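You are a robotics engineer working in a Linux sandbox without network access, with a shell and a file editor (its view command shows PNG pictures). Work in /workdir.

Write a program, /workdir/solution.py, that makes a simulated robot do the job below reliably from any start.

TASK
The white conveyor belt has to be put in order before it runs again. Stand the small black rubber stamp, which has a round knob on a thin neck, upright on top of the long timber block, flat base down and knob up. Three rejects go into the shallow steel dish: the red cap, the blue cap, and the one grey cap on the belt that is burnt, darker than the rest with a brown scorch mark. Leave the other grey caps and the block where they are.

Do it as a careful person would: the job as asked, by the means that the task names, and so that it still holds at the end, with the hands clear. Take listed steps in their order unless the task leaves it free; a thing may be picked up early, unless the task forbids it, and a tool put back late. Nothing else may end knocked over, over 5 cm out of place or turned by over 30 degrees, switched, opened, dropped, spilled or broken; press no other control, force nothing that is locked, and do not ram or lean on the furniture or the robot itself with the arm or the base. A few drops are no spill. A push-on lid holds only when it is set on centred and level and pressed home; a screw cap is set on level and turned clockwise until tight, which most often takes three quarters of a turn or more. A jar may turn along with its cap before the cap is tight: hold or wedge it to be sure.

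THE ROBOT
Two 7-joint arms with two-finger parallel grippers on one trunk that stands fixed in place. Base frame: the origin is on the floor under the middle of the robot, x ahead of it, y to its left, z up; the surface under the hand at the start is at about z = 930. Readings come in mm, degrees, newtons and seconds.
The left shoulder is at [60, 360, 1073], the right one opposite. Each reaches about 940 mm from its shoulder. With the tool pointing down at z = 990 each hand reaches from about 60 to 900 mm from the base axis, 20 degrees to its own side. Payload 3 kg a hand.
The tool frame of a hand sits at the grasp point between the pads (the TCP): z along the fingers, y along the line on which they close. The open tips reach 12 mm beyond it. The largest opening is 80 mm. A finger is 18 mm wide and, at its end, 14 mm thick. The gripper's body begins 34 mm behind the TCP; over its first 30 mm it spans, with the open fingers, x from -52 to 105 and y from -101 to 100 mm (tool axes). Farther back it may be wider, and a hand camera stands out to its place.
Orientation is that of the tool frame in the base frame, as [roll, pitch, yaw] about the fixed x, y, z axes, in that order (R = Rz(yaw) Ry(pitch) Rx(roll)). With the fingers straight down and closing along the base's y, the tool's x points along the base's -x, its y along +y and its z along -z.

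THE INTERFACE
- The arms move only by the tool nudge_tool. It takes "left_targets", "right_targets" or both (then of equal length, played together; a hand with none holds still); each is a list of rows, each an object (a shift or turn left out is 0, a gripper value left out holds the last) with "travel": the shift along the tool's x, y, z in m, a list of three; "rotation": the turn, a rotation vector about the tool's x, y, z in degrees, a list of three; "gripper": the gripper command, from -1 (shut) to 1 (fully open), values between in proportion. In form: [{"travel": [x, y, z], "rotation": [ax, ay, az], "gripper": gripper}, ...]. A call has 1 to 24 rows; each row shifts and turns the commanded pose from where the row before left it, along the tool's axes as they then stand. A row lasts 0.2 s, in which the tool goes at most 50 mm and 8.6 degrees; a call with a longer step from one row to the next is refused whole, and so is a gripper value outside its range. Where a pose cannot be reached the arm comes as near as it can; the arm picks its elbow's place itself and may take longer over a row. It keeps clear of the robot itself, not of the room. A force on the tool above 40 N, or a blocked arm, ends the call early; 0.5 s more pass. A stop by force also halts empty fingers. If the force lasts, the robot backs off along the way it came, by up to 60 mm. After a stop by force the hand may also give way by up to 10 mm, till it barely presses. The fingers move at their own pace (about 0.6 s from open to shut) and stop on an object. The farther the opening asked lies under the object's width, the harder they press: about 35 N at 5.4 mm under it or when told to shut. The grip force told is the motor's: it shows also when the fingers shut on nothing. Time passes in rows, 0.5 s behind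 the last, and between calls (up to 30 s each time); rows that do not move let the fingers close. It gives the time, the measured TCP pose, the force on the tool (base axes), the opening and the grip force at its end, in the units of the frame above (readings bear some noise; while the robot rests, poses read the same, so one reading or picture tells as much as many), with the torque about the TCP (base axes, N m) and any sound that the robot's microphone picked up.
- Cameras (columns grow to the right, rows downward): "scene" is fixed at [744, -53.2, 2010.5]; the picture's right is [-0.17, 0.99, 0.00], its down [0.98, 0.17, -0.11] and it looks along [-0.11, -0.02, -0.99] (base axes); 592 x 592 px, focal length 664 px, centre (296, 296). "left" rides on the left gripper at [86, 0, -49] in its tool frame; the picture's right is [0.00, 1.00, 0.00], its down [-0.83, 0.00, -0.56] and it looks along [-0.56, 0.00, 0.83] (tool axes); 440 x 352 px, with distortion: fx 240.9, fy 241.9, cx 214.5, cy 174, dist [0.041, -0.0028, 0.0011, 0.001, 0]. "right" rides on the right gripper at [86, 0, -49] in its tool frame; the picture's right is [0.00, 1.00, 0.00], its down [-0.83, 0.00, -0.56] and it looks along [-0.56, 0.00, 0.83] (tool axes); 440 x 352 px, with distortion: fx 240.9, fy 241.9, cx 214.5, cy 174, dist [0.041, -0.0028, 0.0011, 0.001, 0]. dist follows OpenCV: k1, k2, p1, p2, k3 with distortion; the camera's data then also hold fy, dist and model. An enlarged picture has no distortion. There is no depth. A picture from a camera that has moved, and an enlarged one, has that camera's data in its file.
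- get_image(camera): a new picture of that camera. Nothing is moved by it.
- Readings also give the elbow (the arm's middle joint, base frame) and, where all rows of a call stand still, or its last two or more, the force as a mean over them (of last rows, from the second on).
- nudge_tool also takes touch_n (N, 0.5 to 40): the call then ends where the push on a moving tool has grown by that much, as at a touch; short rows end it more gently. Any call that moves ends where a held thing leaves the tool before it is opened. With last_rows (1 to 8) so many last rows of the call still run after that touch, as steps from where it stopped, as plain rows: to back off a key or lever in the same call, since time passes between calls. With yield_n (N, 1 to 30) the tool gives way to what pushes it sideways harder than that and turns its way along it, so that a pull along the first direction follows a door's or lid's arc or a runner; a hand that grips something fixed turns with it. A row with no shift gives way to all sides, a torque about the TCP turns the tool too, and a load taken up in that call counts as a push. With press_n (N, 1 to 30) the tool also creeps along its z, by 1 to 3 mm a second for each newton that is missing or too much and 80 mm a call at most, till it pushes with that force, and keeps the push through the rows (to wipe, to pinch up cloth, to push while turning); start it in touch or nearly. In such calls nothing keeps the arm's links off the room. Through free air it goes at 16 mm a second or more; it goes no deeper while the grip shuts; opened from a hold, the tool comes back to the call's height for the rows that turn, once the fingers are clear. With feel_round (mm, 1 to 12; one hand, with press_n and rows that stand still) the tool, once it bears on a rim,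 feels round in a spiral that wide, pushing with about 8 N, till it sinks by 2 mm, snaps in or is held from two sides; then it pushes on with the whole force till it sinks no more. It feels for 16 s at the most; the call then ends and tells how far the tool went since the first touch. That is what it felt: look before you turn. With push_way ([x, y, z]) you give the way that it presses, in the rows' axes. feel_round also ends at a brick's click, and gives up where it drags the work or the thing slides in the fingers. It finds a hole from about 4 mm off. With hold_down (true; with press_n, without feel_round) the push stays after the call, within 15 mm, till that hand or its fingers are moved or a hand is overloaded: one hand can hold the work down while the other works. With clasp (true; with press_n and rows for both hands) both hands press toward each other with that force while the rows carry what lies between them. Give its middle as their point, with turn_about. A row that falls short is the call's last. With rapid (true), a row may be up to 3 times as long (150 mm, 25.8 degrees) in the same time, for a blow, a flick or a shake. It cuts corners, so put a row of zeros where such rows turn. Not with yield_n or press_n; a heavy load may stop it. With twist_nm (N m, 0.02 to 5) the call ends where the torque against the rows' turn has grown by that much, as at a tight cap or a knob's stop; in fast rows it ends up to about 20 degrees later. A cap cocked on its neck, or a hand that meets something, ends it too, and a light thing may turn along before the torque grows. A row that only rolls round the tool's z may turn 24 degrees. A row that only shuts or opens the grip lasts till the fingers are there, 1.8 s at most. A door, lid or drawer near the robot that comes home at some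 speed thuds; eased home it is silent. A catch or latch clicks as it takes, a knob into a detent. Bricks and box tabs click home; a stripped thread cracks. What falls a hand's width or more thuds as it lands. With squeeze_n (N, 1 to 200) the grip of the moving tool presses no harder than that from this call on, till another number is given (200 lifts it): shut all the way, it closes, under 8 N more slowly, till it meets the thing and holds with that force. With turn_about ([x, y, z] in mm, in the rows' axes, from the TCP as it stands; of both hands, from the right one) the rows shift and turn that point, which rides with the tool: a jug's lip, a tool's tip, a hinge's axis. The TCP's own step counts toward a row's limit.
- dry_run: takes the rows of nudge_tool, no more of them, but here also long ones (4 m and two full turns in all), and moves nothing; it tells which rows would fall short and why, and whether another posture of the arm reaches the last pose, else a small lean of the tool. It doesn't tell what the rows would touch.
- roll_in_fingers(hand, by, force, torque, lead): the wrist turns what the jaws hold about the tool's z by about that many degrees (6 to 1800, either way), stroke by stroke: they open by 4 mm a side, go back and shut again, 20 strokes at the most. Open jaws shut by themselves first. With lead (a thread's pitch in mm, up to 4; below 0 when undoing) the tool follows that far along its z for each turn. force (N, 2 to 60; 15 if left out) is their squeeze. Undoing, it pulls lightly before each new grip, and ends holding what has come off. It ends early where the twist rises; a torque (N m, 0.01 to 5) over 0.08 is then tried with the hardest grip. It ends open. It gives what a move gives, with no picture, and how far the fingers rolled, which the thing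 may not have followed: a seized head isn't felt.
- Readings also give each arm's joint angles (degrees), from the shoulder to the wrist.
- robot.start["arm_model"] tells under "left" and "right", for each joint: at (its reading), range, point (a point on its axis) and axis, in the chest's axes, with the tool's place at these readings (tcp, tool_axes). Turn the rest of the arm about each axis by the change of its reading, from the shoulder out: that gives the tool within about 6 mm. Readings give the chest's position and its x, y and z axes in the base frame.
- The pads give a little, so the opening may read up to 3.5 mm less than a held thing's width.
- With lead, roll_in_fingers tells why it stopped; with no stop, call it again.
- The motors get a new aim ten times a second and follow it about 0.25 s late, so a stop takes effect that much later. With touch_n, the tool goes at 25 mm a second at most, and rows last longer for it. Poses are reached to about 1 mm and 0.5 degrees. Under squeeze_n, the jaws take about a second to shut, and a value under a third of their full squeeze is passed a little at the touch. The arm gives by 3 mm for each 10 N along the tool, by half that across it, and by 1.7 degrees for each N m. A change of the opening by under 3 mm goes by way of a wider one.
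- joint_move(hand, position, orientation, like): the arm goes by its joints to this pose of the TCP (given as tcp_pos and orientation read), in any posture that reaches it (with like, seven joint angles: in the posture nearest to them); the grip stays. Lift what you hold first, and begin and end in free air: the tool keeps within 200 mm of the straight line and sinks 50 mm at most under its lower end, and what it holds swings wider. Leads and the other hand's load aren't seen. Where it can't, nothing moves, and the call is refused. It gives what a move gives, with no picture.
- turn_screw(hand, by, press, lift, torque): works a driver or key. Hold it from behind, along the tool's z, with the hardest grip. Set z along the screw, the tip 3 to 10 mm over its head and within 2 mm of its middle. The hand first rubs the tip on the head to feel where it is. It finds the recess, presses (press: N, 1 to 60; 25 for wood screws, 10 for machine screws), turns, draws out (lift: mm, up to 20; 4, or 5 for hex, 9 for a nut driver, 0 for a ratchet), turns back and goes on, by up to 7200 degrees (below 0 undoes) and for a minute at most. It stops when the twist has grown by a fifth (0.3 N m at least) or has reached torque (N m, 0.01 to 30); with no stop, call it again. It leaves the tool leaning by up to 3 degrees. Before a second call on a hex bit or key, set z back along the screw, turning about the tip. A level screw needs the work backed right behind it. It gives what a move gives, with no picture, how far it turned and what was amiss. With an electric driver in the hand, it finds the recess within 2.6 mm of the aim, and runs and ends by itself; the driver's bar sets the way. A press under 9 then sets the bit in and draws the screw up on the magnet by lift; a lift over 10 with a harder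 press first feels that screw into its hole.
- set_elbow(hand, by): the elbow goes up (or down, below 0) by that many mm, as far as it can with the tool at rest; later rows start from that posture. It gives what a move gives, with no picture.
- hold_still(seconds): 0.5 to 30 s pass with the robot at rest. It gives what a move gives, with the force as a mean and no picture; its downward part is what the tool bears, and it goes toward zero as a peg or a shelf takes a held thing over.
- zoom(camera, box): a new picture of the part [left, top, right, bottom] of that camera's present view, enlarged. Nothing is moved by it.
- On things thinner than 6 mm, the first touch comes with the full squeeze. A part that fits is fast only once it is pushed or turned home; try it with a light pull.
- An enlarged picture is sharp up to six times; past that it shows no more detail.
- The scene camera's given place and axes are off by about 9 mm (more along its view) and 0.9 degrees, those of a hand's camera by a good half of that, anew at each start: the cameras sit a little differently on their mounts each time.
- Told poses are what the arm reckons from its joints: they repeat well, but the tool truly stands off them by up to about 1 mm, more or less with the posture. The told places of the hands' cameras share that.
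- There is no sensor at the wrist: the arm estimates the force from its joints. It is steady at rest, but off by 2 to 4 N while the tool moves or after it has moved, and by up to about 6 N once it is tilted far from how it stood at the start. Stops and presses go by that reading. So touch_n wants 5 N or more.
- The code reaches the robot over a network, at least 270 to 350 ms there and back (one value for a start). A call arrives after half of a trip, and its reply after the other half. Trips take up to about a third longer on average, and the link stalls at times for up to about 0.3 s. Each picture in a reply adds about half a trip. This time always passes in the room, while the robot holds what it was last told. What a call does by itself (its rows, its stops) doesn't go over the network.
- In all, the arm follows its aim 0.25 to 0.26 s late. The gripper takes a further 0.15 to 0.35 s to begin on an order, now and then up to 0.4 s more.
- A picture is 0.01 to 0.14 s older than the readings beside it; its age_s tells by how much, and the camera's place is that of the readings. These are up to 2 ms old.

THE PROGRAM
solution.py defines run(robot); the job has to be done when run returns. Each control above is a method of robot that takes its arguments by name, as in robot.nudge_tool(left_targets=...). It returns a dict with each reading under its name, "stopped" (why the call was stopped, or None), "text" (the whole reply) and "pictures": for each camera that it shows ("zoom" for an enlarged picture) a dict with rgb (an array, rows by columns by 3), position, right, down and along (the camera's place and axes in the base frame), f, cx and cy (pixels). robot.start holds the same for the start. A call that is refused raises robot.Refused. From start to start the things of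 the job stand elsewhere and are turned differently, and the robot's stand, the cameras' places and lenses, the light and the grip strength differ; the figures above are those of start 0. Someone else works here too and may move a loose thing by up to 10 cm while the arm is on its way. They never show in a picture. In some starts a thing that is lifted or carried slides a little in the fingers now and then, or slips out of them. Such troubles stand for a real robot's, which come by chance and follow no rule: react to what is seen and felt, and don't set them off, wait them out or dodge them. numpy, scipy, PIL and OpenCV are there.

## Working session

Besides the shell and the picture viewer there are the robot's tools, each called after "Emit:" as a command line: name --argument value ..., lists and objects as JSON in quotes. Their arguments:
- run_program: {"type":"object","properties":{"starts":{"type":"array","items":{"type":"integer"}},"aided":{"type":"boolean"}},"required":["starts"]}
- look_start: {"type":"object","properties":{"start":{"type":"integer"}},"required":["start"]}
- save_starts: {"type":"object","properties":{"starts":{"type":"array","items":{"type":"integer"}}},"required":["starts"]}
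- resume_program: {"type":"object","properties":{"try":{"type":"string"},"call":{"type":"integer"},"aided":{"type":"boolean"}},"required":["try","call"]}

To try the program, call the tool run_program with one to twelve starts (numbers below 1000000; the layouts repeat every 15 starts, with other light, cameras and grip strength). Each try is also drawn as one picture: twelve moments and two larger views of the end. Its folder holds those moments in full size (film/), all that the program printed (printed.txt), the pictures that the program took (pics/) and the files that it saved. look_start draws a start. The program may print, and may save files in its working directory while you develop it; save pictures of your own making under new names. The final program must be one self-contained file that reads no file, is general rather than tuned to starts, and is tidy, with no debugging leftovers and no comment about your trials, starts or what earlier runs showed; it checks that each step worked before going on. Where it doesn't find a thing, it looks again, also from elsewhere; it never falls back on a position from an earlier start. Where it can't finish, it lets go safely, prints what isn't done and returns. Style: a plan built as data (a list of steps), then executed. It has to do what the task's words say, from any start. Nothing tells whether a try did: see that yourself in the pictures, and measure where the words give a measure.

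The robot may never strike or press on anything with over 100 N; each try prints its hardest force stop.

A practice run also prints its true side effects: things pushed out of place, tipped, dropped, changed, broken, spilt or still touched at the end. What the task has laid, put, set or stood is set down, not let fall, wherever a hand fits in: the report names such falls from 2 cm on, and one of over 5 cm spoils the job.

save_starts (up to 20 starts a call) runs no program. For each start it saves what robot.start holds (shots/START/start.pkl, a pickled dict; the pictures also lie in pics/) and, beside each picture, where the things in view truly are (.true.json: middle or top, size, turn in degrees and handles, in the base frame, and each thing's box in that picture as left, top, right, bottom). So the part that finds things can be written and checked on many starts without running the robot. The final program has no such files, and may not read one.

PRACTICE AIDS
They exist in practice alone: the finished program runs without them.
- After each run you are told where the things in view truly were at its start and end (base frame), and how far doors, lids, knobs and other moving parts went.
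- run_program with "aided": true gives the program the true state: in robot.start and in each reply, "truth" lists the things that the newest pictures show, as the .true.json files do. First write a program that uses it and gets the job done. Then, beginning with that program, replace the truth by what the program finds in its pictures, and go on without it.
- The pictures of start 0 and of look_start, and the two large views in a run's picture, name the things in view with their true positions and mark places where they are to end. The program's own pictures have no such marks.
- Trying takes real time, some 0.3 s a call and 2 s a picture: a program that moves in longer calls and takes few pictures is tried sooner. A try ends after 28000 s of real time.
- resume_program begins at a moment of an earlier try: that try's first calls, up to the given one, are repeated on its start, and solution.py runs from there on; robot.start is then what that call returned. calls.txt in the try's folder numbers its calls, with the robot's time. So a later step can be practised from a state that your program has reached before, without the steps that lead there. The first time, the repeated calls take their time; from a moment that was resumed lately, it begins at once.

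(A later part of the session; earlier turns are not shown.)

View /tmp/d.png

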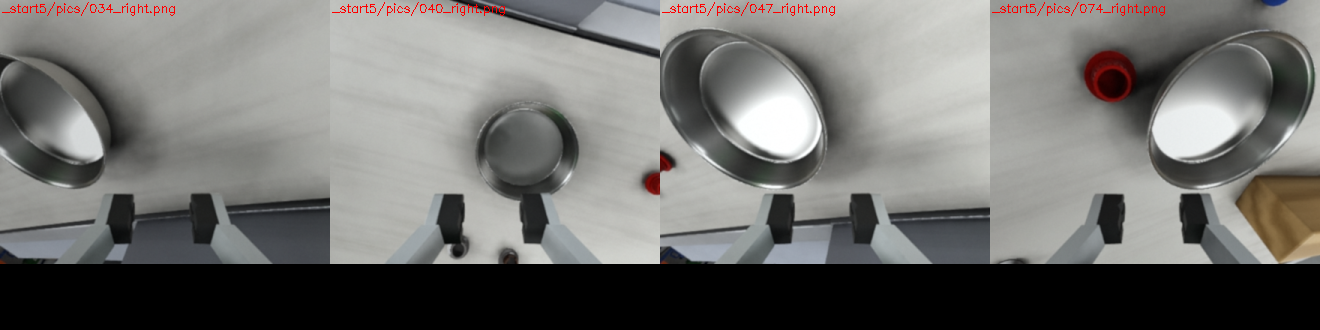

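```bash
cd /workdir/dev; ls -la; wc -l p*.py; cat p1_geometry.py p2_world.py
```

```text
total 144
drwxr-xr-x 3 agent agent  4096 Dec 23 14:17 .
drwxr-xr-x 7 agent agent  4096 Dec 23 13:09 ..
drwxr-xr-x 2 agent agent  4096 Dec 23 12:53 __pycache__
-rw-r--r-- 1 agent agent   323 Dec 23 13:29 build.py
-rw-r--r-- 1 agent agent  1603 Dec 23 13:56 hook.py
-rw-r--r-- 1 agent agent   508 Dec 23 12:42 mont.py
-rw-r--r-- 1 agent agent  9832 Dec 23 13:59 p1_geometry.py
-rw-r--r-- 1 agent agent  5104 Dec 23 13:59 p2_world.py
-rw-r--r-- 1 agent agent 17998 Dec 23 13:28 p3_vision.py
-rw-r--r-- 1 agent agent  4726 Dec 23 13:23 p4_rig.py
-rw-r--r-- 1 agent agent 10744 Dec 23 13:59 p5_plan.py
-rw-r--r-- 1 agent agent  7749 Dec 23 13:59 p6_rake.py
-rw-r--r-- 1 agent agent 16844 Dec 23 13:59 p7_job.py
-rw-r--r-- 1 agent agent  1848 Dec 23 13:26 ptest.py
-rw-r--r-- 1 agent agent  3025 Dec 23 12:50 rake_study.py
-rw-r--r-- 1 agent agent  1309 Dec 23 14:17 replay.py
-rw-r--r-- 1 agent agent  3057 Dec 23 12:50 rs2.py
-rw-r--r-- 1 agent agent  2328 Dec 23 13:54 rs3.py
-rw-r--r-- 1 agent agent  1085 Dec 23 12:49 study.py
-rw-r--r-- 1 agent agent   788 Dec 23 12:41 util.py
-rw-r--r-- 1 agent agent  3488 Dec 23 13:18 vtest.py
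  223 p1_geometry.py
  122 p2_world.py
  319 p3_vision.py
  103 p4_rig.py
  196 p5_plan.py
  129 p6_rake.py
  371 p7_job.py
   32 ptest.py
 1495 total
"""Tidy the conveyor: stand the stamp on the block and put the three reject caps into the dish.

Lengths are in mm and poses are 4x4 matrices in the base frame, unless a name says otherwise.
"""
from dataclasses import dataclass
from itertools import chain, islice, product

import cv2
import numpy as np
from scipy.optimize import differential_evolution, least_squares
from scipy.spatial.transform import Rotation

HANDS = ("left", "right")
X, Y, Z = np.eye(3)

BELT_Z = 930.0
GUARD_HEIGHT, RAIL_HEIGHT = 135.0, 30.0
BLOCK_SIZE = np.array([280.0, 70.0, 90.0])
BLOCK_TOP = BELT_Z + BLOCK_SIZE[2]
CAP_RADIUS, CAP_HEIGHT = 19.5, 23.0
DISH_RADIUS, DISH_HEIGHT, DISH_FLARE = 74.0, 42.0, 15.0
DISH_FLOOR_RADIUS, DISH_FLOOR = 63.5, BELT_Z + 15.0
STAMP_BASE = np.array([62.0, 30.0, 20.0])
STAMP_PROFILE = ((20.0, 8.5), (36.0, 7.0), (58.0, 15.0), (70.5, 14.7), (78.0, 9.0))
KNOB_HEIGHT, KNOB_RADIUS = 63.0, 15.0
FULL_OPENING = 80.0


# ---------------------------------------------------------------- geometry

def unit(v):
    v = np.asarray(v, float)
    return v / np.linalg.norm(v, axis=-1, keepdims=True)


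def shift(v):
    v = np.asarray(v, float)
    pose = np.tile(np.eye(4), v.shape[:-1] + (1, 1))
    pose[..., :3, 3] = v
    return pose


def turn(axis, degrees):
    vector = np.radians(np.asarray(degrees, float))[..., None] * unit(axis)
    pose = np.tile(np.eye(4), vector.shape[:-1] + (1, 1))
    matrices = Rotation.from_rotvec(vector.reshape(-1, 3)).as_matrix()
    pose[..., :3, :3] = matrices.reshape(vector.shape[:-1] + (3, 3))
    return pose


def apply(pose, points):
    """Points (n, 3) carried by one pose or by a stack of poses."""
    return points @ np.swapaxes(pose[..., :3, :3], -1, -2) + pose[..., None, :3, 3]


def rotation_vector(matrix):
    return Rotation.from_matrix(matrix[..., :3, :3]).as_rotvec(degrees=True)


def bearing(v):
    return np.degrees(np.arctan2(v[..., 1], v[..., 0]))


def gap(a, b):
    """Distance and angle between two poses."""
    return np.linalg.norm(a[:3, 3] - b[:3, 3]), np.linalg.norm(rotation_vector(a[:3, :3].T @ b[:3, :3]))


def between(a, b, step_mm, step_degrees):
    """Poses on the straight way from a (left out) to b."""
    distance, angle = gap(a, b)
    count = max(1, int(np.ceil(max(distance / step_mm, angle / step_degrees))))
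    share = np.arange(1, count + 1)[:, None] / count
    poses = shift(a[:3, 3] + share * (b[:3, 3] - a[:3, 3]))
    spin = rotation_vector(a[:3, :3].T @ b[:3, :3])
    poses[:, :3, :3] = a[:3, :3] @ Rotation.from_rotvec(share * spin, degrees=True).as_matrix()
    return poses


def grid(*values):
    """All combinations of the values, one array for each."""
    return [a.ravel() for a in np.meshgrid(*[np.asarray(v, float) for v in values], indexing="ij")]


def corners(low, high):
    return np.array(list(product(*zip(low, high))), float)


def box_skin(low, high, step):
    """Points spread over the faces of a box."""
    axes = [np.linspace(a, b, int(np.ceil((b - a) / step)) + 1) for a, b in zip(low, high)]
    points = np.column_stack(grid(*axes))
    return points[(np.isclose(points, low) | np.isclose(points, high)).any(axis=1)]


def ring(radius, z, count=24):
    angle = np.arange(count) * 2 * np.pi / count
    return np.column_stack([radius * np.cos(angle), radius * np.sin(angle), np.full(count, z)])


def balls(points, radius=0.0):
    points = np.asarray(points, float)
    return np.column_stack([points, np.broadcast_to(radius, len(points))])


def carry(pose, spheres):
    """Spheres (n, 4) carried by one pose or by a stack of poses."""
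    centres = apply(pose, spheres[:, :3])
    return np.concatenate([centres, np.broadcast_to(spheres[:, 3:], centres.shape[:-1] + (1,))], axis=-1)


def box_distance(points, low, high):
    over = np.maximum(np.asarray(low) - points, points - np.asarray(high))
    return np.linalg.norm(np.maximum(over, 0), axis=-1) + np.minimum(over.max(axis=-1), 0)


# ---------------------------------------------------------------- the robot's body

DOWN = turn(X, 180)
HAND_BOXES = (((-14, -98, -104), (14, 98, -40), 6.0),
              ((-50, -15, -78), (-20, 15, -45), 2.0),
              ((30, -3, -95), (70, 3, -78), 4.0),
              ((-22, -85, -142), (22, 92, -118), 8.0))
HAND_BALLS = np.vstack([balls(box_skin(low, high, 15), radius) for low, high, radius in HAND_BOXES]
                       + [balls([[94, -4, -66], [94, 4, -66]], 19.0), balls(ring(38, -116, 12), 7.0),
                          balls([[0, 0, z] for z in (-150, -180, -210, -230)], 46.0)])


def finger_boxes(opening):
    half = opening / 2
    boxes = [((-9, half, -8), (9, half + 14, 12)), ((-10, half + 7, -21), (10, half + 21, -8)),
             ((-10, half + 12, -34), (10, half + 26, -21))]
    return boxes + [((x0, -y1, z0), (x1, -y0, z1)) for (x0, y0, z0), (x1, y1, z1) in boxes]


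def finger_balls(opening):
    return balls(np.vstack([box_skin(low, high, 10) for low, high in finger_boxes(opening)]))


class Arm:
    """Kinematics of one arm, from the model that the robot tells."""

    def __init__(self, hand, start):
        model = start["arm_model"][hand]
        chest = shift(start["chest position"])
        chest[:3, :3] = np.array(start["chest axes"]).T
        self.side = 1.0 if hand == "left" else -1.0
        self.home = np.array(model["at"])
        self.low, self.high = np.array(model["range"]).T
        self.points = apply(chest, np.array(model["point"]))
        self.axes = unit(np.array(model["axis"]) @ chest[:3, :3].T)
        tool = shift(model["tcp"])
        tool[:3, :3] = Rotation.from_matrix(np.array(model["tool_axes"]).T).as_matrix()
        self.tool = chest @ tool
        self.shoulder, wrist = self.points[1], self.points[5]
        self.span = np.linalg.norm(self.points[3] - self.shoulder) + np.linalg.norm(wrist - self.points[3])
        seen_from_tool = apply(np.linalg.inv(self.tool), wrist[None])[0]
        self.wrist_aside, self.wrist_behind = np.hypot(*seen_from_tool[:2]), -seen_from_tool[2]

    def forward(self, joints):
        """Tool poses, and the joints' points and axes, for a stack of joint angles."""
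        frame = np.tile(np.eye(4), (len(joints), 1, 1))
        points, axes = [], []
        for point, axis, angle in zip(self.points, self.axes, (joints - self.home).T):
            points.append(frame[:, :3, :3] @ point + frame[:, :3, 3])
            axes.append(frame[:, :3, :3] @ axis)
            step = turn(axis, angle)
            step[:, :3, 3] = point - step[:, :3, :3] @ point
            frame = frame @ step
        return frame @ self.tool, np.stack(points, 1), np.stack(axes, 1)

    def slack(self, poses):
        """How much farther the arm could stretch than these tool poses ask."""
        to_wrist = poses[..., :3, 3] - self.wrist_behind * poses[..., :3, 2] - self.shoulder
        along = (to_wrist * poses[..., :3, 2]).sum(-1)
        aside = np.sqrt(np.maximum((to_wrist ** 2).sum(-1) - along ** 2, 0))
        return self.span - np.hypot(along, aside - self.wrist_aside)

    def seed(self, poses):
        """An elbow-up posture that faces each pose, with the last joint turned its way."""
        away = poses[:, :3, 3] - self.shoulder
        joints = np.tile([0.0, 25, 0, 85, 0, 65, 0], (len(poses), 1))
        joints[:, 0] = bearing(away) * np.sign(self.axes[0, 2])
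        tools, _, axes = self.forward(joints)
        wanted = poses[:, :3, 0] + np.cross(np.cross(poses[:, :3, 2], tools[:, :3, 2]), poses[:, :3, 0])
        spin = np.degrees(np.arctan2((np.cross(tools[:, :3, 0], wanted) * axes[:, 6]).sum(1),
                                     (tools[:, :3, 0] * wanted).sum(1)))
        middle = (self.low[6] + self.high[6]) / 2
        joints[:, 6] = (spin - middle + 180) % 360 - 180 + middle
        return joints

    def solve(self, poses, joints=None, rounds=60):
        """Joint angles for a stack of poses, and which of them are reached."""
        joints = self.seed(poses) if joints is None else np.array(np.broadcast_to(joints, (len(poses), 7)))
        lever = 200.0
        for _ in range(rounds):
            tools, points, axes = self.forward(joints)
            spin = rotation_vector(poses[:, :3, :3] @ np.swapaxes(tools[:, :3, :3], 1, 2))
            error = np.hstack([poses[:, :3, 3] - tools[:, :3, 3], lever * np.radians(spin)])
            size = np.linalg.norm(error, axis=1)
            if size.max() < 0.05:
                break
            rows = np.concatenate([np.cross(axes, tools[:, None, :3, 3] - points), lever * axes], axis=2)
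            damping = (4.0 + 12.0 * size)[:, None, None] * np.eye(6)
            step = rows @ np.linalg.solve(np.swapaxes(rows, 1, 2) @ rows + damping, error[..., None])
            joints = np.clip(joints + np.clip(np.degrees(step[..., 0]), -20, 20), self.low + 2, self.high - 2)
        return joints, size < 0.5

    def freedom(self, joints):
        """Degrees left before the first joint meets its stop."""
        return np.minimum(joints - self.low, self.high - joints).min(axis=-1)

    def link_balls(self, joints):
        """Spheres that cover the arm from the shoulder to the wrist."""
        _, points, axes = self.forward(joints)
        shoulder, upper, elbow, wrist = points[:, 1], points[:, 2], points[:, 3], points[:, 5]
        along = axes[:, 4] * np.sign(((wrist - elbow) * axes[:, 4]).sum(1, keepdims=True))
        parts = [(shoulder + (upper - shoulder) * share, 66) for share in (0.0, 0.25, 0.5, 0.75, 1.0)]
        parts += [(elbow + axes[:, 3] * aside, 66) for aside in (-45, 45)]
        parts += [(wrist - along * back, 60) for back in (260, 320, 380)]
        parts += [(wrist - along * back + axes[:, 5] * aside, 52)
                  for back in (0, 65, 130, 195) for aside in (-60, 0, 60)]
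        return np.stack([balls(centres, radius) for centres, radius in parts], axis=1)
from p1_geometry import *


# ---------------------------------------------------------------- the things on the belt

def bevelled(low, high, bevel):
    return np.vstack([corners(np.add(low, bevel * (1 - axis)), np.subtract(high, bevel * (1 - axis)))
                      for axis in np.eye(3)])


BLOCK_BOX = (BLOCK_SIZE * [-0.5, -0.5, 0], BLOCK_SIZE * [0.5, 0.5, 1])
BASE_BOX = (STAMP_BASE * [-0.5, -0.5, 0], STAMP_BASE * [0.5, 0.5, 1])
STAMP_RINGS = [ring(radius, z, 16) for z, radius in STAMP_PROFILE]
DISH_POINTS = np.vstack([ring(DISH_FLOOR_RADIUS + share * (DISH_RADIUS - DISH_FLOOR_RADIUS), share * DISH_HEIGHT, 60)
                         for share in (0.0, 0.5, 1.0)])

# Each shape is a list of convex parts, given by their corner points.
SHAPES = {
    "block": [bevelled(*BLOCK_BOX, 1.5)],
    "stamp": [bevelled(BASE_BOX[0] + 4 * Z, BASE_BOX[1], 2.0), corners((-29, -13, 0), (29, 13, 4)),
              np.vstack(STAMP_RINGS[:2]), np.vstack(STAMP_RINGS[1:])],
    "cap": [np.vstack([ring(19.1, -5.0), ring(19.1, -3.0)]), np.vstack([ring(14.5, -3.0), ring(13.0, 11.0)])],
    "dish": [DISH_POINTS],
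}

# The ways in which a shape can rest on a level surface.
RESTS = {
    "block": {"flat": np.eye(4)},
    "stamp": {"lying": shift([0, 39, 15]) @ turn(X, 90),
              "standing": np.eye(4),
              "propped": shift([-39, 0, 31]) @ turn(Y, 106)},
    "cap": {"flat": shift(11.3 * Z)},
    "dish": {"flat": np.eye(4)},
}


def stamp_distance(points):
    heights, radii = np.array(STAMP_PROFILE).T
    aside = np.hypot(points[..., 0], points[..., 1]) - np.interp(points[..., 2], heights, radii)
    section = np.stack([aside, points[..., 2]], axis=-1)
    return np.minimum(box_distance(points, *BASE_BOX), box_distance(section, (-99, heights[0]), (0, heights[-1])))


def cap_distance(points):
    section = np.stack([np.hypot(points[..., 0], points[..., 1]), points[..., 2]], axis=-1)
    return np.minimum(box_distance(section, (-99, -12), (CAP_RADIUS, 0)), box_distance(section, (-99, 0), (15, 13)))


def dish_distance(points):
    section = np.stack([np.hypot(points[..., 0], points[..., 1]) - DISH_FLOOR_RADIUS, points[..., 2]], axis=-1)
    wall = np.array([DISH_RADIUS - DISH_FLOOR_RADIUS, DISH_HEIGHT])
    share = np.clip(section @ wall / (wall @ wall), 0, 1)
    return np.linalg.norm(section - share[..., None] * wall, axis=-1) - 2


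DISTANCES = {"block": lambda points: box_distance(points, *BLOCK_BOX), "stamp": stamp_distance,
             "cap": cap_distance, "dish": dish_distance}
SPREAD = {"block": 175.0, "stamp": 85.0, "cap": 30.0, "dish": 90.0}
REJECTS = ("red cap", "blue cap", "burnt cap")


def shape_of(name):
    return name.split()[-1]


@dataclass
class Thing:
    shape: str
    pose: np.ndarray
    rest: str = "flat"
    floor: float = BELT_Z
    quality: float = 0.0
    outline: np.ndarray = None

    @property
    def place(self):
        return self.pose[:3, 3]

    def distance(self, points):
        return DISTANCES[self.shape]((points - self.place) @ self.pose[:3, :3])


class World:
    """What is known of the belt and of the things on it."""

    def __init__(self):
        self.things = {}
        self.greys = []
        self.low, self.high = np.array([300.0, -900.0]), np.array([1400.0, 600.0])

    def on_belt(self, place, margin=0.0):
        return np.all((place[..., :2] > self.low + margin) & (place[..., :2] < self.high - margin), axis=-1)

    def in_dish(self, place):
        dish = self.things.get("dish")
        return dish is not None and np.linalg.norm((place - dish.place)[:2]) < DISH_FLOOR_RADIUS

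    def hidden(self, points, eyes, margin=2.0):
        """Whether the block stands between each point and its eye."""
        points, eyes = np.broadcast_arrays(points, eyes)
        if "block" not in self.things:
            return np.zeros(len(points), bool)
        way = points[:, None] + unit(eyes - points)[:, None] * np.arange(4 * margin, 300, 5)[:, None]
        return self.things["block"].distance(way).min(axis=1) < margin

    def clearance(self, spheres, skip=(), floor_slack=0.0, guard=GUARD_HEIGHT):
        """The least gap between each set of spheres (..., n, 4) and all that stands about.

        Whatever lies beyond the belt's edges counts as a guard of the given height. The gap to the
        belt itself is told as floor_slack wider than it is.
        """
        points, radii = spheres[..., :3], spheres[..., 3]
        height = points[..., 2] - BELT_Z
        inside = np.minimum(points[..., :2] - self.low, self.high - points[..., :2]).min(axis=-1)
        least = np.minimum(height + floor_slack, np.maximum(inside, height - guard)) - radii
        named = [thing for name, thing in self.things.items() if name not in skip]
        low = height - radii < 240
        for thing in named + self.greys:
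            near = low.copy()
            near[low] = np.abs(points[low][:, :2] - thing.place[:2]).max(axis=1) < SPREAD[thing.shape] + 40 + radii[low]
            least[near] = np.minimum(least[near], thing.distance(points[near]) - radii[near])
        return least.min(axis=-1)
```

```bash
cd /workdir/dev; cat p3_vision.py p4_rig.py
```

```text
from p2_world import *


# ---------------------------------------------------------------- seeing

MOUNT_DOUBT = {"scene": np.array([9, 9, 14, 0.9, 0.9, 0.9]), "left": np.array([5, 5, 5, 0.5, 0.5, 0.5]),
               "right": np.array([5, 5, 5, 0.5, 0.5, 0.5])}
BLOB_AREAS = {"block": (4000, 90000), "stamp": (900, 9000), "cap": (450, 3600)}


def sample(image, pixels):
    pixels = pixels.astype(np.float32)
    return cv2.remap(image, pixels[..., 0], pixels[..., 1], cv2.INTER_LINEAR)


def grown(mask, pixels):
    size = 2 * max(1, int(round(pixels))) + 1
    return cv2.dilate(mask.astype(np.uint8), cv2.getStructuringElement(cv2.MORPH_ELLIPSE, (size, size))) > 0


def hull_distance(corner_points, points):
    """Signed distance of plane points from the convex hull of the corner points."""
    hull = corner_points[cv2.convexHull(corner_points.astype(np.float32), returnPoints=False)[:, 0]]
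    edges = np.roll(hull, -1, axis=0) - hull
    normals = np.column_stack([edges[:, 1], -edges[:, 0]]) / (np.linalg.norm(edges, axis=1, keepdims=True) + 1e-12)
    return (points @ normals.T - (hull * normals).sum(1)).max(axis=1)


class View:
    """One picture, free of distortion and balanced to the belt's white, with its camera."""

    def __init__(self, camera, picture, mount, robot_balls, finger_parts):
        self.camera = camera
        self.robot_balls, self.finger_parts = robot_balls, finger_parts
        self.told = shift(picture["position"])
        axes = np.column_stack([picture["right"], picture["down"], picture["along"]])
        self.told[:3, :3] = Rotation.from_matrix(axes).as_matrix()
        self.focal = np.array([picture["f"], picture.get("fy", picture["f"])], float)
        self.centre = np.array([picture["cx"], picture["cy"]]) - 0.5
        self.rgb = np.asarray(picture["rgb"], np.float32)
        self.framed = np.ones(self.rgb.shape[:2], np.float32)
        if picture.get("dist") is not None:
            lens = np.array([[self.focal[0], 0, self.centre[0]], [0, self.focal[1], self.centre[1]], [0, 0, 1]])
            self.rgb, self.framed = (cv2.undistort(image, lens, np.array(picture["dist"], float))
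                                     for image in (self.rgb, self.framed))
        self.framed[[0, -1]] = self.framed[:, [0, -1]] = 0
        self.set_mount(mount)
        self.mask_robot()
        self.balance()

    def set_mount(self, mount):
        error = shift(mount[:3])
        error[:3, :3] = Rotation.from_rotvec(mount[3:], degrees=True).as_matrix()
        self.pose = self.told @ error
        self.eye = self.pose[:3, 3]

    def local(self, points):
        return (points - self.eye) @ self.pose[:3, :3]

    def project(self, points):
        local = self.local(points)
        return local[..., :2] / np.maximum(local[..., 2:], 5.0) * self.focal + self.centre

    def scale(self, point):
        """Pixels for each mm at this point."""
        return self.focal[0] / max(self.local(point)[2], 20.0)

    def ground(self, pixels, z):
        """Where the pixels' rays meet the level z."""
        flat = (np.asarray(pixels, float) - self.centre) / self.focal
        rays = np.concatenate([flat, np.ones(flat.shape[:-1] + (1,))], axis=-1) @ self.pose[:3, :3].T
        return self.eye + rays * (z - self.eye[2]) / np.minimum(rays[..., 2:], -1e-3)

    def paint(self, parts):
        mask = np.zeros(self.framed.shape, np.uint8)
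        for part in parts:
            pixels = np.clip(self.project(part), -5000, 5000)
            cv2.fillConvexPoly(mask, cv2.convexHull(np.round(pixels * 8).astype(np.int32)), 1, shift=3)
        return mask > 0

    def silhouette(self, thing):
        return self.paint([apply(thing.pose, part) for part in SHAPES[thing.shape]])

    def mask_robot(self):
        covered = (self.paint(self.finger_parts) | (self.framed < 0.99)).astype(np.uint8)
        local = self.local(self.robot_balls[:, :3])
        ahead = local[:, 2] > self.robot_balls[:, 3] + 40
        radii = (self.robot_balls[ahead, 3] + 10) * self.focal[0] / local[ahead, 2]
        for pixel, radius in zip(self.project(self.robot_balls[ahead, :3]), radii):
            if np.abs(pixel).max() < 20000:
                cv2.circle(covered, (int(pixel[0]), int(pixel[1])), int(radius), 1, -1)
        self.free = covered == 0

    def balance(self):
        rows, columns = np.nonzero(self.free[::3, ::3])
        pixels = np.column_stack([columns, rows]) * 3
        places = self.ground(pixels, BELT_Z)
        ahead = (np.abs(places[:, 0] - 820) < 330) & (np.abs(places[:, 1] + 80) < 480)
        colours = self.rgb[::3, ::3][rows, columns]
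        colours = colours[ahead] if ahead.sum() > 300 else colours
        pale = colours[colours.min(axis=1) >= np.percentile(colours.min(axis=1), 60)] if len(colours) else [[255] * 3]
        self.colour = cv2.GaussianBlur(self.rgb, (0, 0), 0.6) / np.maximum(np.median(pale, axis=0), 20).astype(np.float32)

    def cue(self, name):
        """The pixels that may belong to a kind of thing, and a map that rises across its edge."""
        red, green, blue = np.moveaxis(self.colour, 2, 0)
        light, chroma = self.colour.mean(axis=2), np.ptp(self.colour, axis=2)
        reddish = (red - np.maximum(green, blue)) / (red + 0.15)
        if name == "red cap":
            return reddish > 0.33, red - green
        if name == "blue cap":
            return (blue - red) / (blue + 0.15) > 0.3, blue - red
        if name == "block":
            warm = (red - blue) / (red + blue + 0.1)
            return (warm > 0.15) & (warm < 0.6) & (reddish < 0.3), red - blue
        if name == "stamp":
            return (self.colour.max(axis=2) < 0.36) & (chroma < 0.1), -self.colour.max(axis=2)
        return (light < 0.6) & (chroma < 0.16), -light

    def sees(self, points, world=None):
        """Which of the points lie in plain view; given the world, those behind its block do not."""
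        free = (sample(self.free.astype(np.float32), self.project(points)[None])[0] > 0.99) & (self.local(points)[:, 2] > 20)
        return free if world is None else free & ~world.hidden(points, self.eye)

    def blobs(self, name, z):
        """Patches of the right colour and size, each with its place at the level z."""
        mask = self.cue(name)[0] & self.free
        mask = cv2.morphologyEx(mask.astype(np.uint8), cv2.MORPH_CLOSE, np.ones((3, 3), np.uint8))
        least, most = BLOB_AREAS[shape_of(name)]
        for contour in cv2.findContours(mask, cv2.RETR_EXTERNAL, cv2.CHAIN_APPROX_NONE)[0]:
            if len(contour) < 14:
                continue
            blob = cv2.drawContours(np.zeros_like(mask), [contour], 0, 1, -1) > 0
            middle = np.argwhere(blob).mean(axis=0)[::-1]
            place = self.ground(middle, z)
            facing = unit(self.local(place))[2]
            if least < blob.sum() * facing / self.scale(place) ** 2 < most:
                yield blob, contour[:, 0].astype(float), middle

    def outline(self, name, blob, contour, z, cover):
        """The blob's true edge points as rays, without those where something covers it."""
        contour = contour[np.linspace(0, len(contour) - 1, min(len(contour), 120)).astype(int)]
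        soft = cv2.GaussianBlur(blob.astype(np.float32), (0, 0), 1.5)
        outward = -np.column_stack([sample(cv2.Sobel(soft, -1, *way), contour[None])[0] for way in ((1, 0), (0, 1))])
        outward /= np.linalg.norm(outward, axis=1, keepdims=True) + 1e-6
        steps = np.linspace(-2.0, 3.5, 12)
        line = contour[:, None] + outward[:, None] * steps[:, None]
        fall = np.maximum(-np.diff(sample(self.cue(name)[1], line), axis=1), 0) ** 3 + 1e-12
        edge = contour + outward * (fall @ (steps[1:] + steps[:-1]) / 2 / fall.sum(axis=1))[:, None]
        return (edge[self.sees(self.ground(line[:, -1], z), cover)] - self.centre) / self.focal

    def misfit(self, shape, pose, outline):
        """How far the edge points lie outside the shape's silhouette, in mm."""
        parts = [self.local(apply(pose, part)) for part in SHAPES[shape]]
        flat = [part[:, :2] / np.maximum(part[:, 2:], 5.0) for part in parts]
        return np.min([hull_distance(part, outline) for part in flat], axis=0) * parts[0][:, 2].mean()

    def fit(self, shape, outline, pose_of, guesses, rounds=25):
        """The pose, among those that pose_of makes from numbers, whose silhouette suits the outline."""
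        def errors(numbers):
            return self.misfit(shape, pose_of(numbers), outline)

        guesses = sorted(guesses, key=lambda numbers: np.abs(errors(numbers)).mean())[:3]
        rough = [least_squares(errors, guess, loss="soft_l1", f_scale=3, max_nfev=rounds) for guess in guesses]
        best = min(rough, key=lambda result: result.cost)
        return pose_of(least_squares(errors, best.x, loss="cauchy", max_nfev=rounds).x)

    def rate(self, thing, blob, cover):
        """How well a fitted thing explains a blob, from 0 to 1."""
        shown = self.sees(apply(thing.pose, np.vstack(SHAPES[thing.shape])), cover).mean()
        model = self.silhouette(thing) & self.free
        margin = 2 * self.scale(thing.place)
        filled = (model & grown(blob, margin)).sum() / max(model.sum(), 1)
        spilt = (blob & ~grown(model, margin)).sum() / blob.sum()
        limit = max(1.5, 0.8 / self.scale(thing.place))
        snug = (np.abs(self.misfit(thing.shape, thing.pose, thing.outline)) < limit).mean()
        return filled * (1 - spilt) * (0.5 + 0.5 * snug) * min(1.0, 0.3 + shown)

    def find(self, name, world):
        """All things of this kind that the picture shows on the belt, the likeliest first."""
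        shape, block = shape_of(name), world.things.get("block")
        cover = None if name == "block" or block is None else world
        tall = {"block": 60.0, "stamp": 18.0, "cap": 11.0}[shape]
        found = []
        for blob, contour, middle in self.blobs(name, BELT_Z + tall):
            levels = [BELT_Z]
            if cover is not None and block.distance(self.ground(middle, BLOCK_TOP + tall)) < 50:
                levels.append(BLOCK_TOP)
            if shape == "cap" and world.in_dish(self.ground(middle, DISH_FLOOR + tall)):
                levels = [DISH_FLOOR]
            fits = []
            for level, (rest, resting) in product(levels, RESTS[shape].items()):
                place = self.ground(middle, level + tall + 12 * (rest == "standing"))
                if not world.on_belt(place, -20) or np.linalg.norm(place - self.eye) > 1500:
                    continue
                outline = self.outline(name, blob, contour, level + tall, cover)
                if len(outline) < 12:
                    continue
                turns = [[]] if shape == "cap" else [[angle] for angle in range(0, 360 if shape == "stamp" else 180, 20)]
                pose = self.fit(shape, outline, lambda v: shift([v[0], v[1], level]) @ turn(Z, sum(v[2:])) @ resting,
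                                [np.r_[place[:2], angle] for angle in turns])
                thing = Thing(shape, pose, rest, level, outline=outline)
                foot = apply(pose @ np.linalg.inv(resting), np.array([[0, 0, 1.0]]))[0]
                if cover is None or (block.distance(foot) < 3) == (level == BLOCK_TOP):
                    thing.quality = self.rate(thing, blob, cover)
                    fits.append(thing)
            if fits:
                found.append(max(fits, key=lambda thing: thing.quality))
        return sorted((thing for thing in found if thing.quality > 0.5), key=lambda thing: -thing.quality)

    def from_above(self, image, low, high, z, step):
        """The image as if seen from straight above at the level z; rows run along x, columns along y."""
        xs, ys = np.arange(low[0], high[0], step), np.arange(low[1], high[1], step)
        points = np.column_stack(grid(xs, ys, [z])).reshape(len(xs), len(ys), 3)
        pixels = self.project(points)
        seen = (sample(self.free.astype(np.float32), pixels) > 0.99) & (self.local(points)[..., 2] > 20)
        return sample(image, pixels), seen

    def circle_scores(self, low, high, z, radius, step):
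        """For each centre, how much of a circle at the level z is darker inside than outside, from -1 to 1."""
        light, seen = self.from_above(self.colour.mean(axis=2), low, high, z, step)
        light = cv2.GaussianBlur(light, (0, 0), 0.8)
        slope = cv2.Sobel(light, -1, 0, 1) + 1j * cv2.Sobel(light, -1, 1, 0)
        edges = slope / np.sqrt(np.abs(slope) ** 2 + 0.25 ** 2) * ~grown(~seen, 2)
        offsets = np.arange(-45, 46) * step
        spot = offsets[:, None] + 1j * offsets[None] + 1e-9
        circle = np.exp(-0.5 * ((np.abs(spot) - radius) / 1.5) ** 2)
        kernel = circle / circle.sum() * spot / np.abs(spot)
        return sum(cv2.filter2D(part(edges).astype(np.float32), -1, part(kernel).astype(np.float32))
                   for part in (np.real, np.imag))

    def find_dish(self, world, step=2.0):
        """The dish, known by the dark wall between the circles of its rim and its floor."""
        low = world.low - 60
        score = (self.circle_scores(low, world.high, BELT_Z + DISH_HEIGHT - 1, DISH_RADIUS, step)
                 - self.circle_scores(low, world.high, DISH_FLOOR, DISH_FLOOR_RADIUS, step)) / 2
        peak = np.array(np.unravel_index(score[3:-3, 3:-3].argmax(), score[3:-3, 3:-3].shape)) + 3
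        patch = score[peak[0] - 3:peak[0] + 4, peak[1] - 3:peak[1] + 4]
        weight = np.maximum(patch - 0.9 * patch.max(), 0) + 1e-9
        place = low + step * (peak + np.array([weight.sum(axis=1), weight.sum(axis=0)]) @ np.arange(-3, 4) / weight.sum())
        dish = Thing("dish", shift([*place, BELT_Z]), quality=float(patch.max()))
        return [dish] if dish.quality > 0.25 and world.on_belt(dish.place, 30) else []

    def shade(self, cap):
        return self.colour[self.silhouette(cap)].mean()

    def scorch(self, cap):
        """The brown area on a cap, in square mm."""
        red, green, blue = np.moveaxis(self.colour, 2, 0)
        brown = (red - green > 0.035 + 0.12 * red) & (red - blue > 0.05 + 0.2 * red) & (red < 0.6) & (green > 0.4 * red)
        return (brown & self.silhouette(cap) & self.free).sum() / self.scale(cap.place) ** 2


def calibrate(sightings, things, mounts):
    """Fit the cameras' mounts and the things' places to all sightings at once."""
    names, cameras = sorted(things), sorted(mounts)
    doubt = np.concatenate([MOUNT_DOUBT[camera] for camera in cameras] + [[60.0, 60.0, 20.0]] * len(names))
    first = 6 * len(cameras)

    def unpack(numbers):
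        values = numbers * doubt
        moves = values[first:].reshape(-1, 3)
        poses = {name: shift(things[name].place + [dx, dy, 0]) @ turn(Z, angle)
                 @ shift(-things[name].place) @ things[name].pose for name, (dx, dy, angle) in zip(names, moves)}
        return dict(zip(cameras, values[:first].reshape(-1, 6))), poses

    def errors(numbers, softness):
        fitted, poses = unpack(numbers)
        parts = [numbers]
        for view, name, thing in sightings:
            view.set_mount(fitted[view.camera])
            off = view.misfit(thing.shape, poses[name], thing.outline)
            weight = np.sqrt((24 if name == "block" else 8) / len(off))
            parts.append(weight * np.sign(off) * softness * np.sqrt(np.log1p((off / softness) ** 2)))
        return np.concatenate(parts)

    numbers = np.r_[np.concatenate([mounts[camera] for camera in cameras]), np.zeros(len(doubt) - first)] / doubt
    for softness in (12.0, 3.0, 1.0):
        numbers = least_squares(errors, numbers, args=(softness,), max_nfev=8).x
    errors(numbers, 1.0)
    return unpack(numbers)


def belt_edges(views, world, step=3.0):
    """The belt's extent: walking out from the things, where the plain white ends."""
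    low, high = np.array([200.0, -1000.0]), np.array([1500.0, 800.0])
    things = list(world.things.values()) + world.greys
    white = seen = 0.0
    for view in views:
        plain = (view.colour.mean(axis=2) > 0.62) & (np.ptp(view.colour, axis=2) < 0.12)
        bare = ~grown(np.any([view.silhouette(thing) for thing in things], axis=0), 6)
        maps, visible = view.from_above(np.dstack([plain & bare, bare]).astype(np.float32), low, high, BELT_Z, step)
        white, seen = white + maps[..., 0] * visible, seen + maps[..., 1] * visible
    start = ((np.mean([thing.place[:2] for thing in things], axis=0) - low) / step).astype(int)
    edges = np.empty((2, 2))
    for axis, half in ((0, 160), (1, 90)):
        band = np.arange(max(start[1 - axis] - half, 0), min(start[1 - axis] + half, seen.shape[1 - axis]))
        count = seen.take(band, 1 - axis).sum(axis=1 - axis)
        share = white.take(band, 1 - axis).sum(axis=1 - axis) / np.maximum(count, 1)
        ends = np.flatnonzero((share < 0.25) & (count > 25))
        before, after = ends[ends < start[axis]], ends[ends > start[axis]]
        edges[:, axis] = before.max(initial=0), after.min(initial=len(share))
    return low + step * edges[0], low + step * edges[1]


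def grey_caps(views, world):
    """The grey caps on the belt that two pictures agree on or one shows well, the darkest first."""
    found = [(cap, view) for view in views for cap in view.find("grey cap", world)
             if world.on_belt(cap.place, 25) and cap.floor == BELT_Z
             and all(thing.distance(cap.place[None])[0] > 12 for thing in world.things.values())]
    found.sort(key=lambda pair: pair[0].quality * unit(pair[0].place - pair[1].eye)[2])
    caps = []
    while found:
        alike = [np.linalg.norm(cap.place - found[0][0].place) < 25 for cap, _ in found]
        group = [pair for pair, same in zip(found, alike) if same]
        found = [pair for pair, same in zip(found, alike) if not same]
        if sum(cap.quality for cap, _ in group) > 0.85:
            caps.append((np.median([view.shade(cap) for cap, view in group]), group[0][0]))
    return [cap for _, cap in sorted(caps, key=lambda pair: pair[0])]
from p3_vision import *


# ---------------------------------------------------------------- the robot's controls

FREE_PACE, CARRY_PACE, FINE_PACE = (45.0, 8.0), (28.0, 6.0), (1.5, 2.0)
ROWS_A_CALL = 24


class Mishap(Exception):
    """Something went otherwise than planned, so that it is time to look and plan again."""


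class Rig:
    """The robot's controls, in terms of poses."""

    def __init__(self, robot):
        self.robot, self.reading = robot, robot.start
        self.arms = {hand: Arm(hand, robot.start) for hand in HANDS}
        self.mounts = {camera: np.zeros(6) for camera in MOUNT_DOUBT}
        self.frames = {camera: np.shape(picture["rgb"])[1::-1] for camera, picture in robot.start["pictures"].items()}

    def pose(self, hand):
        pose = shift(self.reading[hand + "_tcp_pos"])
        pose[:3, :3] = Rotation.from_euler("xyz", self.reading[hand + "_orientation"], degrees=True).as_matrix()
        return pose

    def joints(self, hand):
        return np.array(self.reading[hand + "_joint angles"])

    def opening(self, hand):
        return self.reading[hand + "_width"]

    def rows(self, hand, poses):
        chain = np.concatenate([self.pose(hand)[None], poses])
        return [{"travel": (step[:3, 3] / 1000).tolist(), "rotation": rotation_vector(step).tolist()}
                for step in np.linalg.inv(chain[:-1]) @ chain[1:]]

    def nudge(self, hand, rows, **options):
        self.reading = self.robot.nudge_tool(**{hand + "_targets": rows}, **options)
        return self.reading["stopped"]

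    def reaches(self, hand, poses):
        """Whether the arm can go straight from pose to pose."""
        try:
            return "fall short" not in self.robot.dry_run(**{hand + "_targets": self.rows(hand, poses)})["text"]
        except self.robot.Refused:
            return False

    def feel(self, hand, goal, pace, **options):
        """Go straight toward the goal, and tell what stopped the hand, if anything did."""
        rows = self.rows(hand, between(self.pose(hand), goal, *pace))
        for first in range(0, len(rows), ROWS_A_CALL):
            if self.nudge(hand, rows[first:first + ROWS_A_CALL], **options):
                break
        return self.reading["stopped"]

    def glide(self, hand, goal, pace=FREE_PACE, **options):
        """Go straight to the goal."""
        stopped = self.feel(hand, goal, pace, **options)
        distance, angle = gap(self.pose(hand), goal)
        if stopped or distance > 12 or angle > 6:
            raise Mishap(f"the {hand} hand ended {distance:.0f} mm from its aim ({stopped or 'out of reach'})")

    def swing(self, hand, goal, joints):
        """Go by the joints, through free air, to the goal in the given posture."""
        angles = Rotation.from_matrix(goal[:3, :3]).as_euler("xyz", degrees=True)
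        try:
            self.reading = self.robot.joint_move(hand=hand, position=goal[:3, 3].tolist(),
                                                 orientation=angles.tolist(), like=joints.tolist())
        except self.robot.Refused:
            return False
        if self.reading["stopped"]:
            raise Mishap(f"the {hand} arm was stopped ({self.reading['stopped']})")
        return True

    def grip(self, hand, opening, **options):
        """Send the fingers to an opening, and tell where they end."""
        self.nudge(hand, [{"gripper": 2 * opening / FULL_OPENING - 1}, {}, {}], **options)
        return self.opening(hand)

    def look(self, camera, box=None):
        if box is None:
            picture = self.robot.get_image(camera=camera)["pictures"][camera]
        else:
            picture = self.robot.zoom(camera=camera, box=box)["pictures"]["zoom"]
        spheres, fingers = [], []
        for hand in HANDS:
            pose, opening = self.pose(hand), self.opening(hand)
            if hand == camera:
                fingers = [apply(pose, corners(np.subtract(low, 4), np.add(high, 4)))
                           for low, high in finger_boxes(opening)]
            else:
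                spheres += [self.arms[hand].link_balls(self.joints(hand)[None])[0],
                            carry(pose, HAND_BALLS), carry(pose, finger_balls(opening))]
        return View(camera, picture, self.mounts[camera], np.vstack(spheres), fingers)

    def enlarge(self, view, place, field):
        """An enlarged picture, field mm high, of a place that the camera's present view shows."""
        frame = np.array(self.frames[view.camera])
        size = frame * np.clip(field * view.scale(place) / frame[1], 1 / 6, 1)
        corner = np.clip(view.project(place) - size / 2, 0, frame - size)
        return self.look(view.camera, np.r_[corner, corner + size].astype(int).tolist())
```

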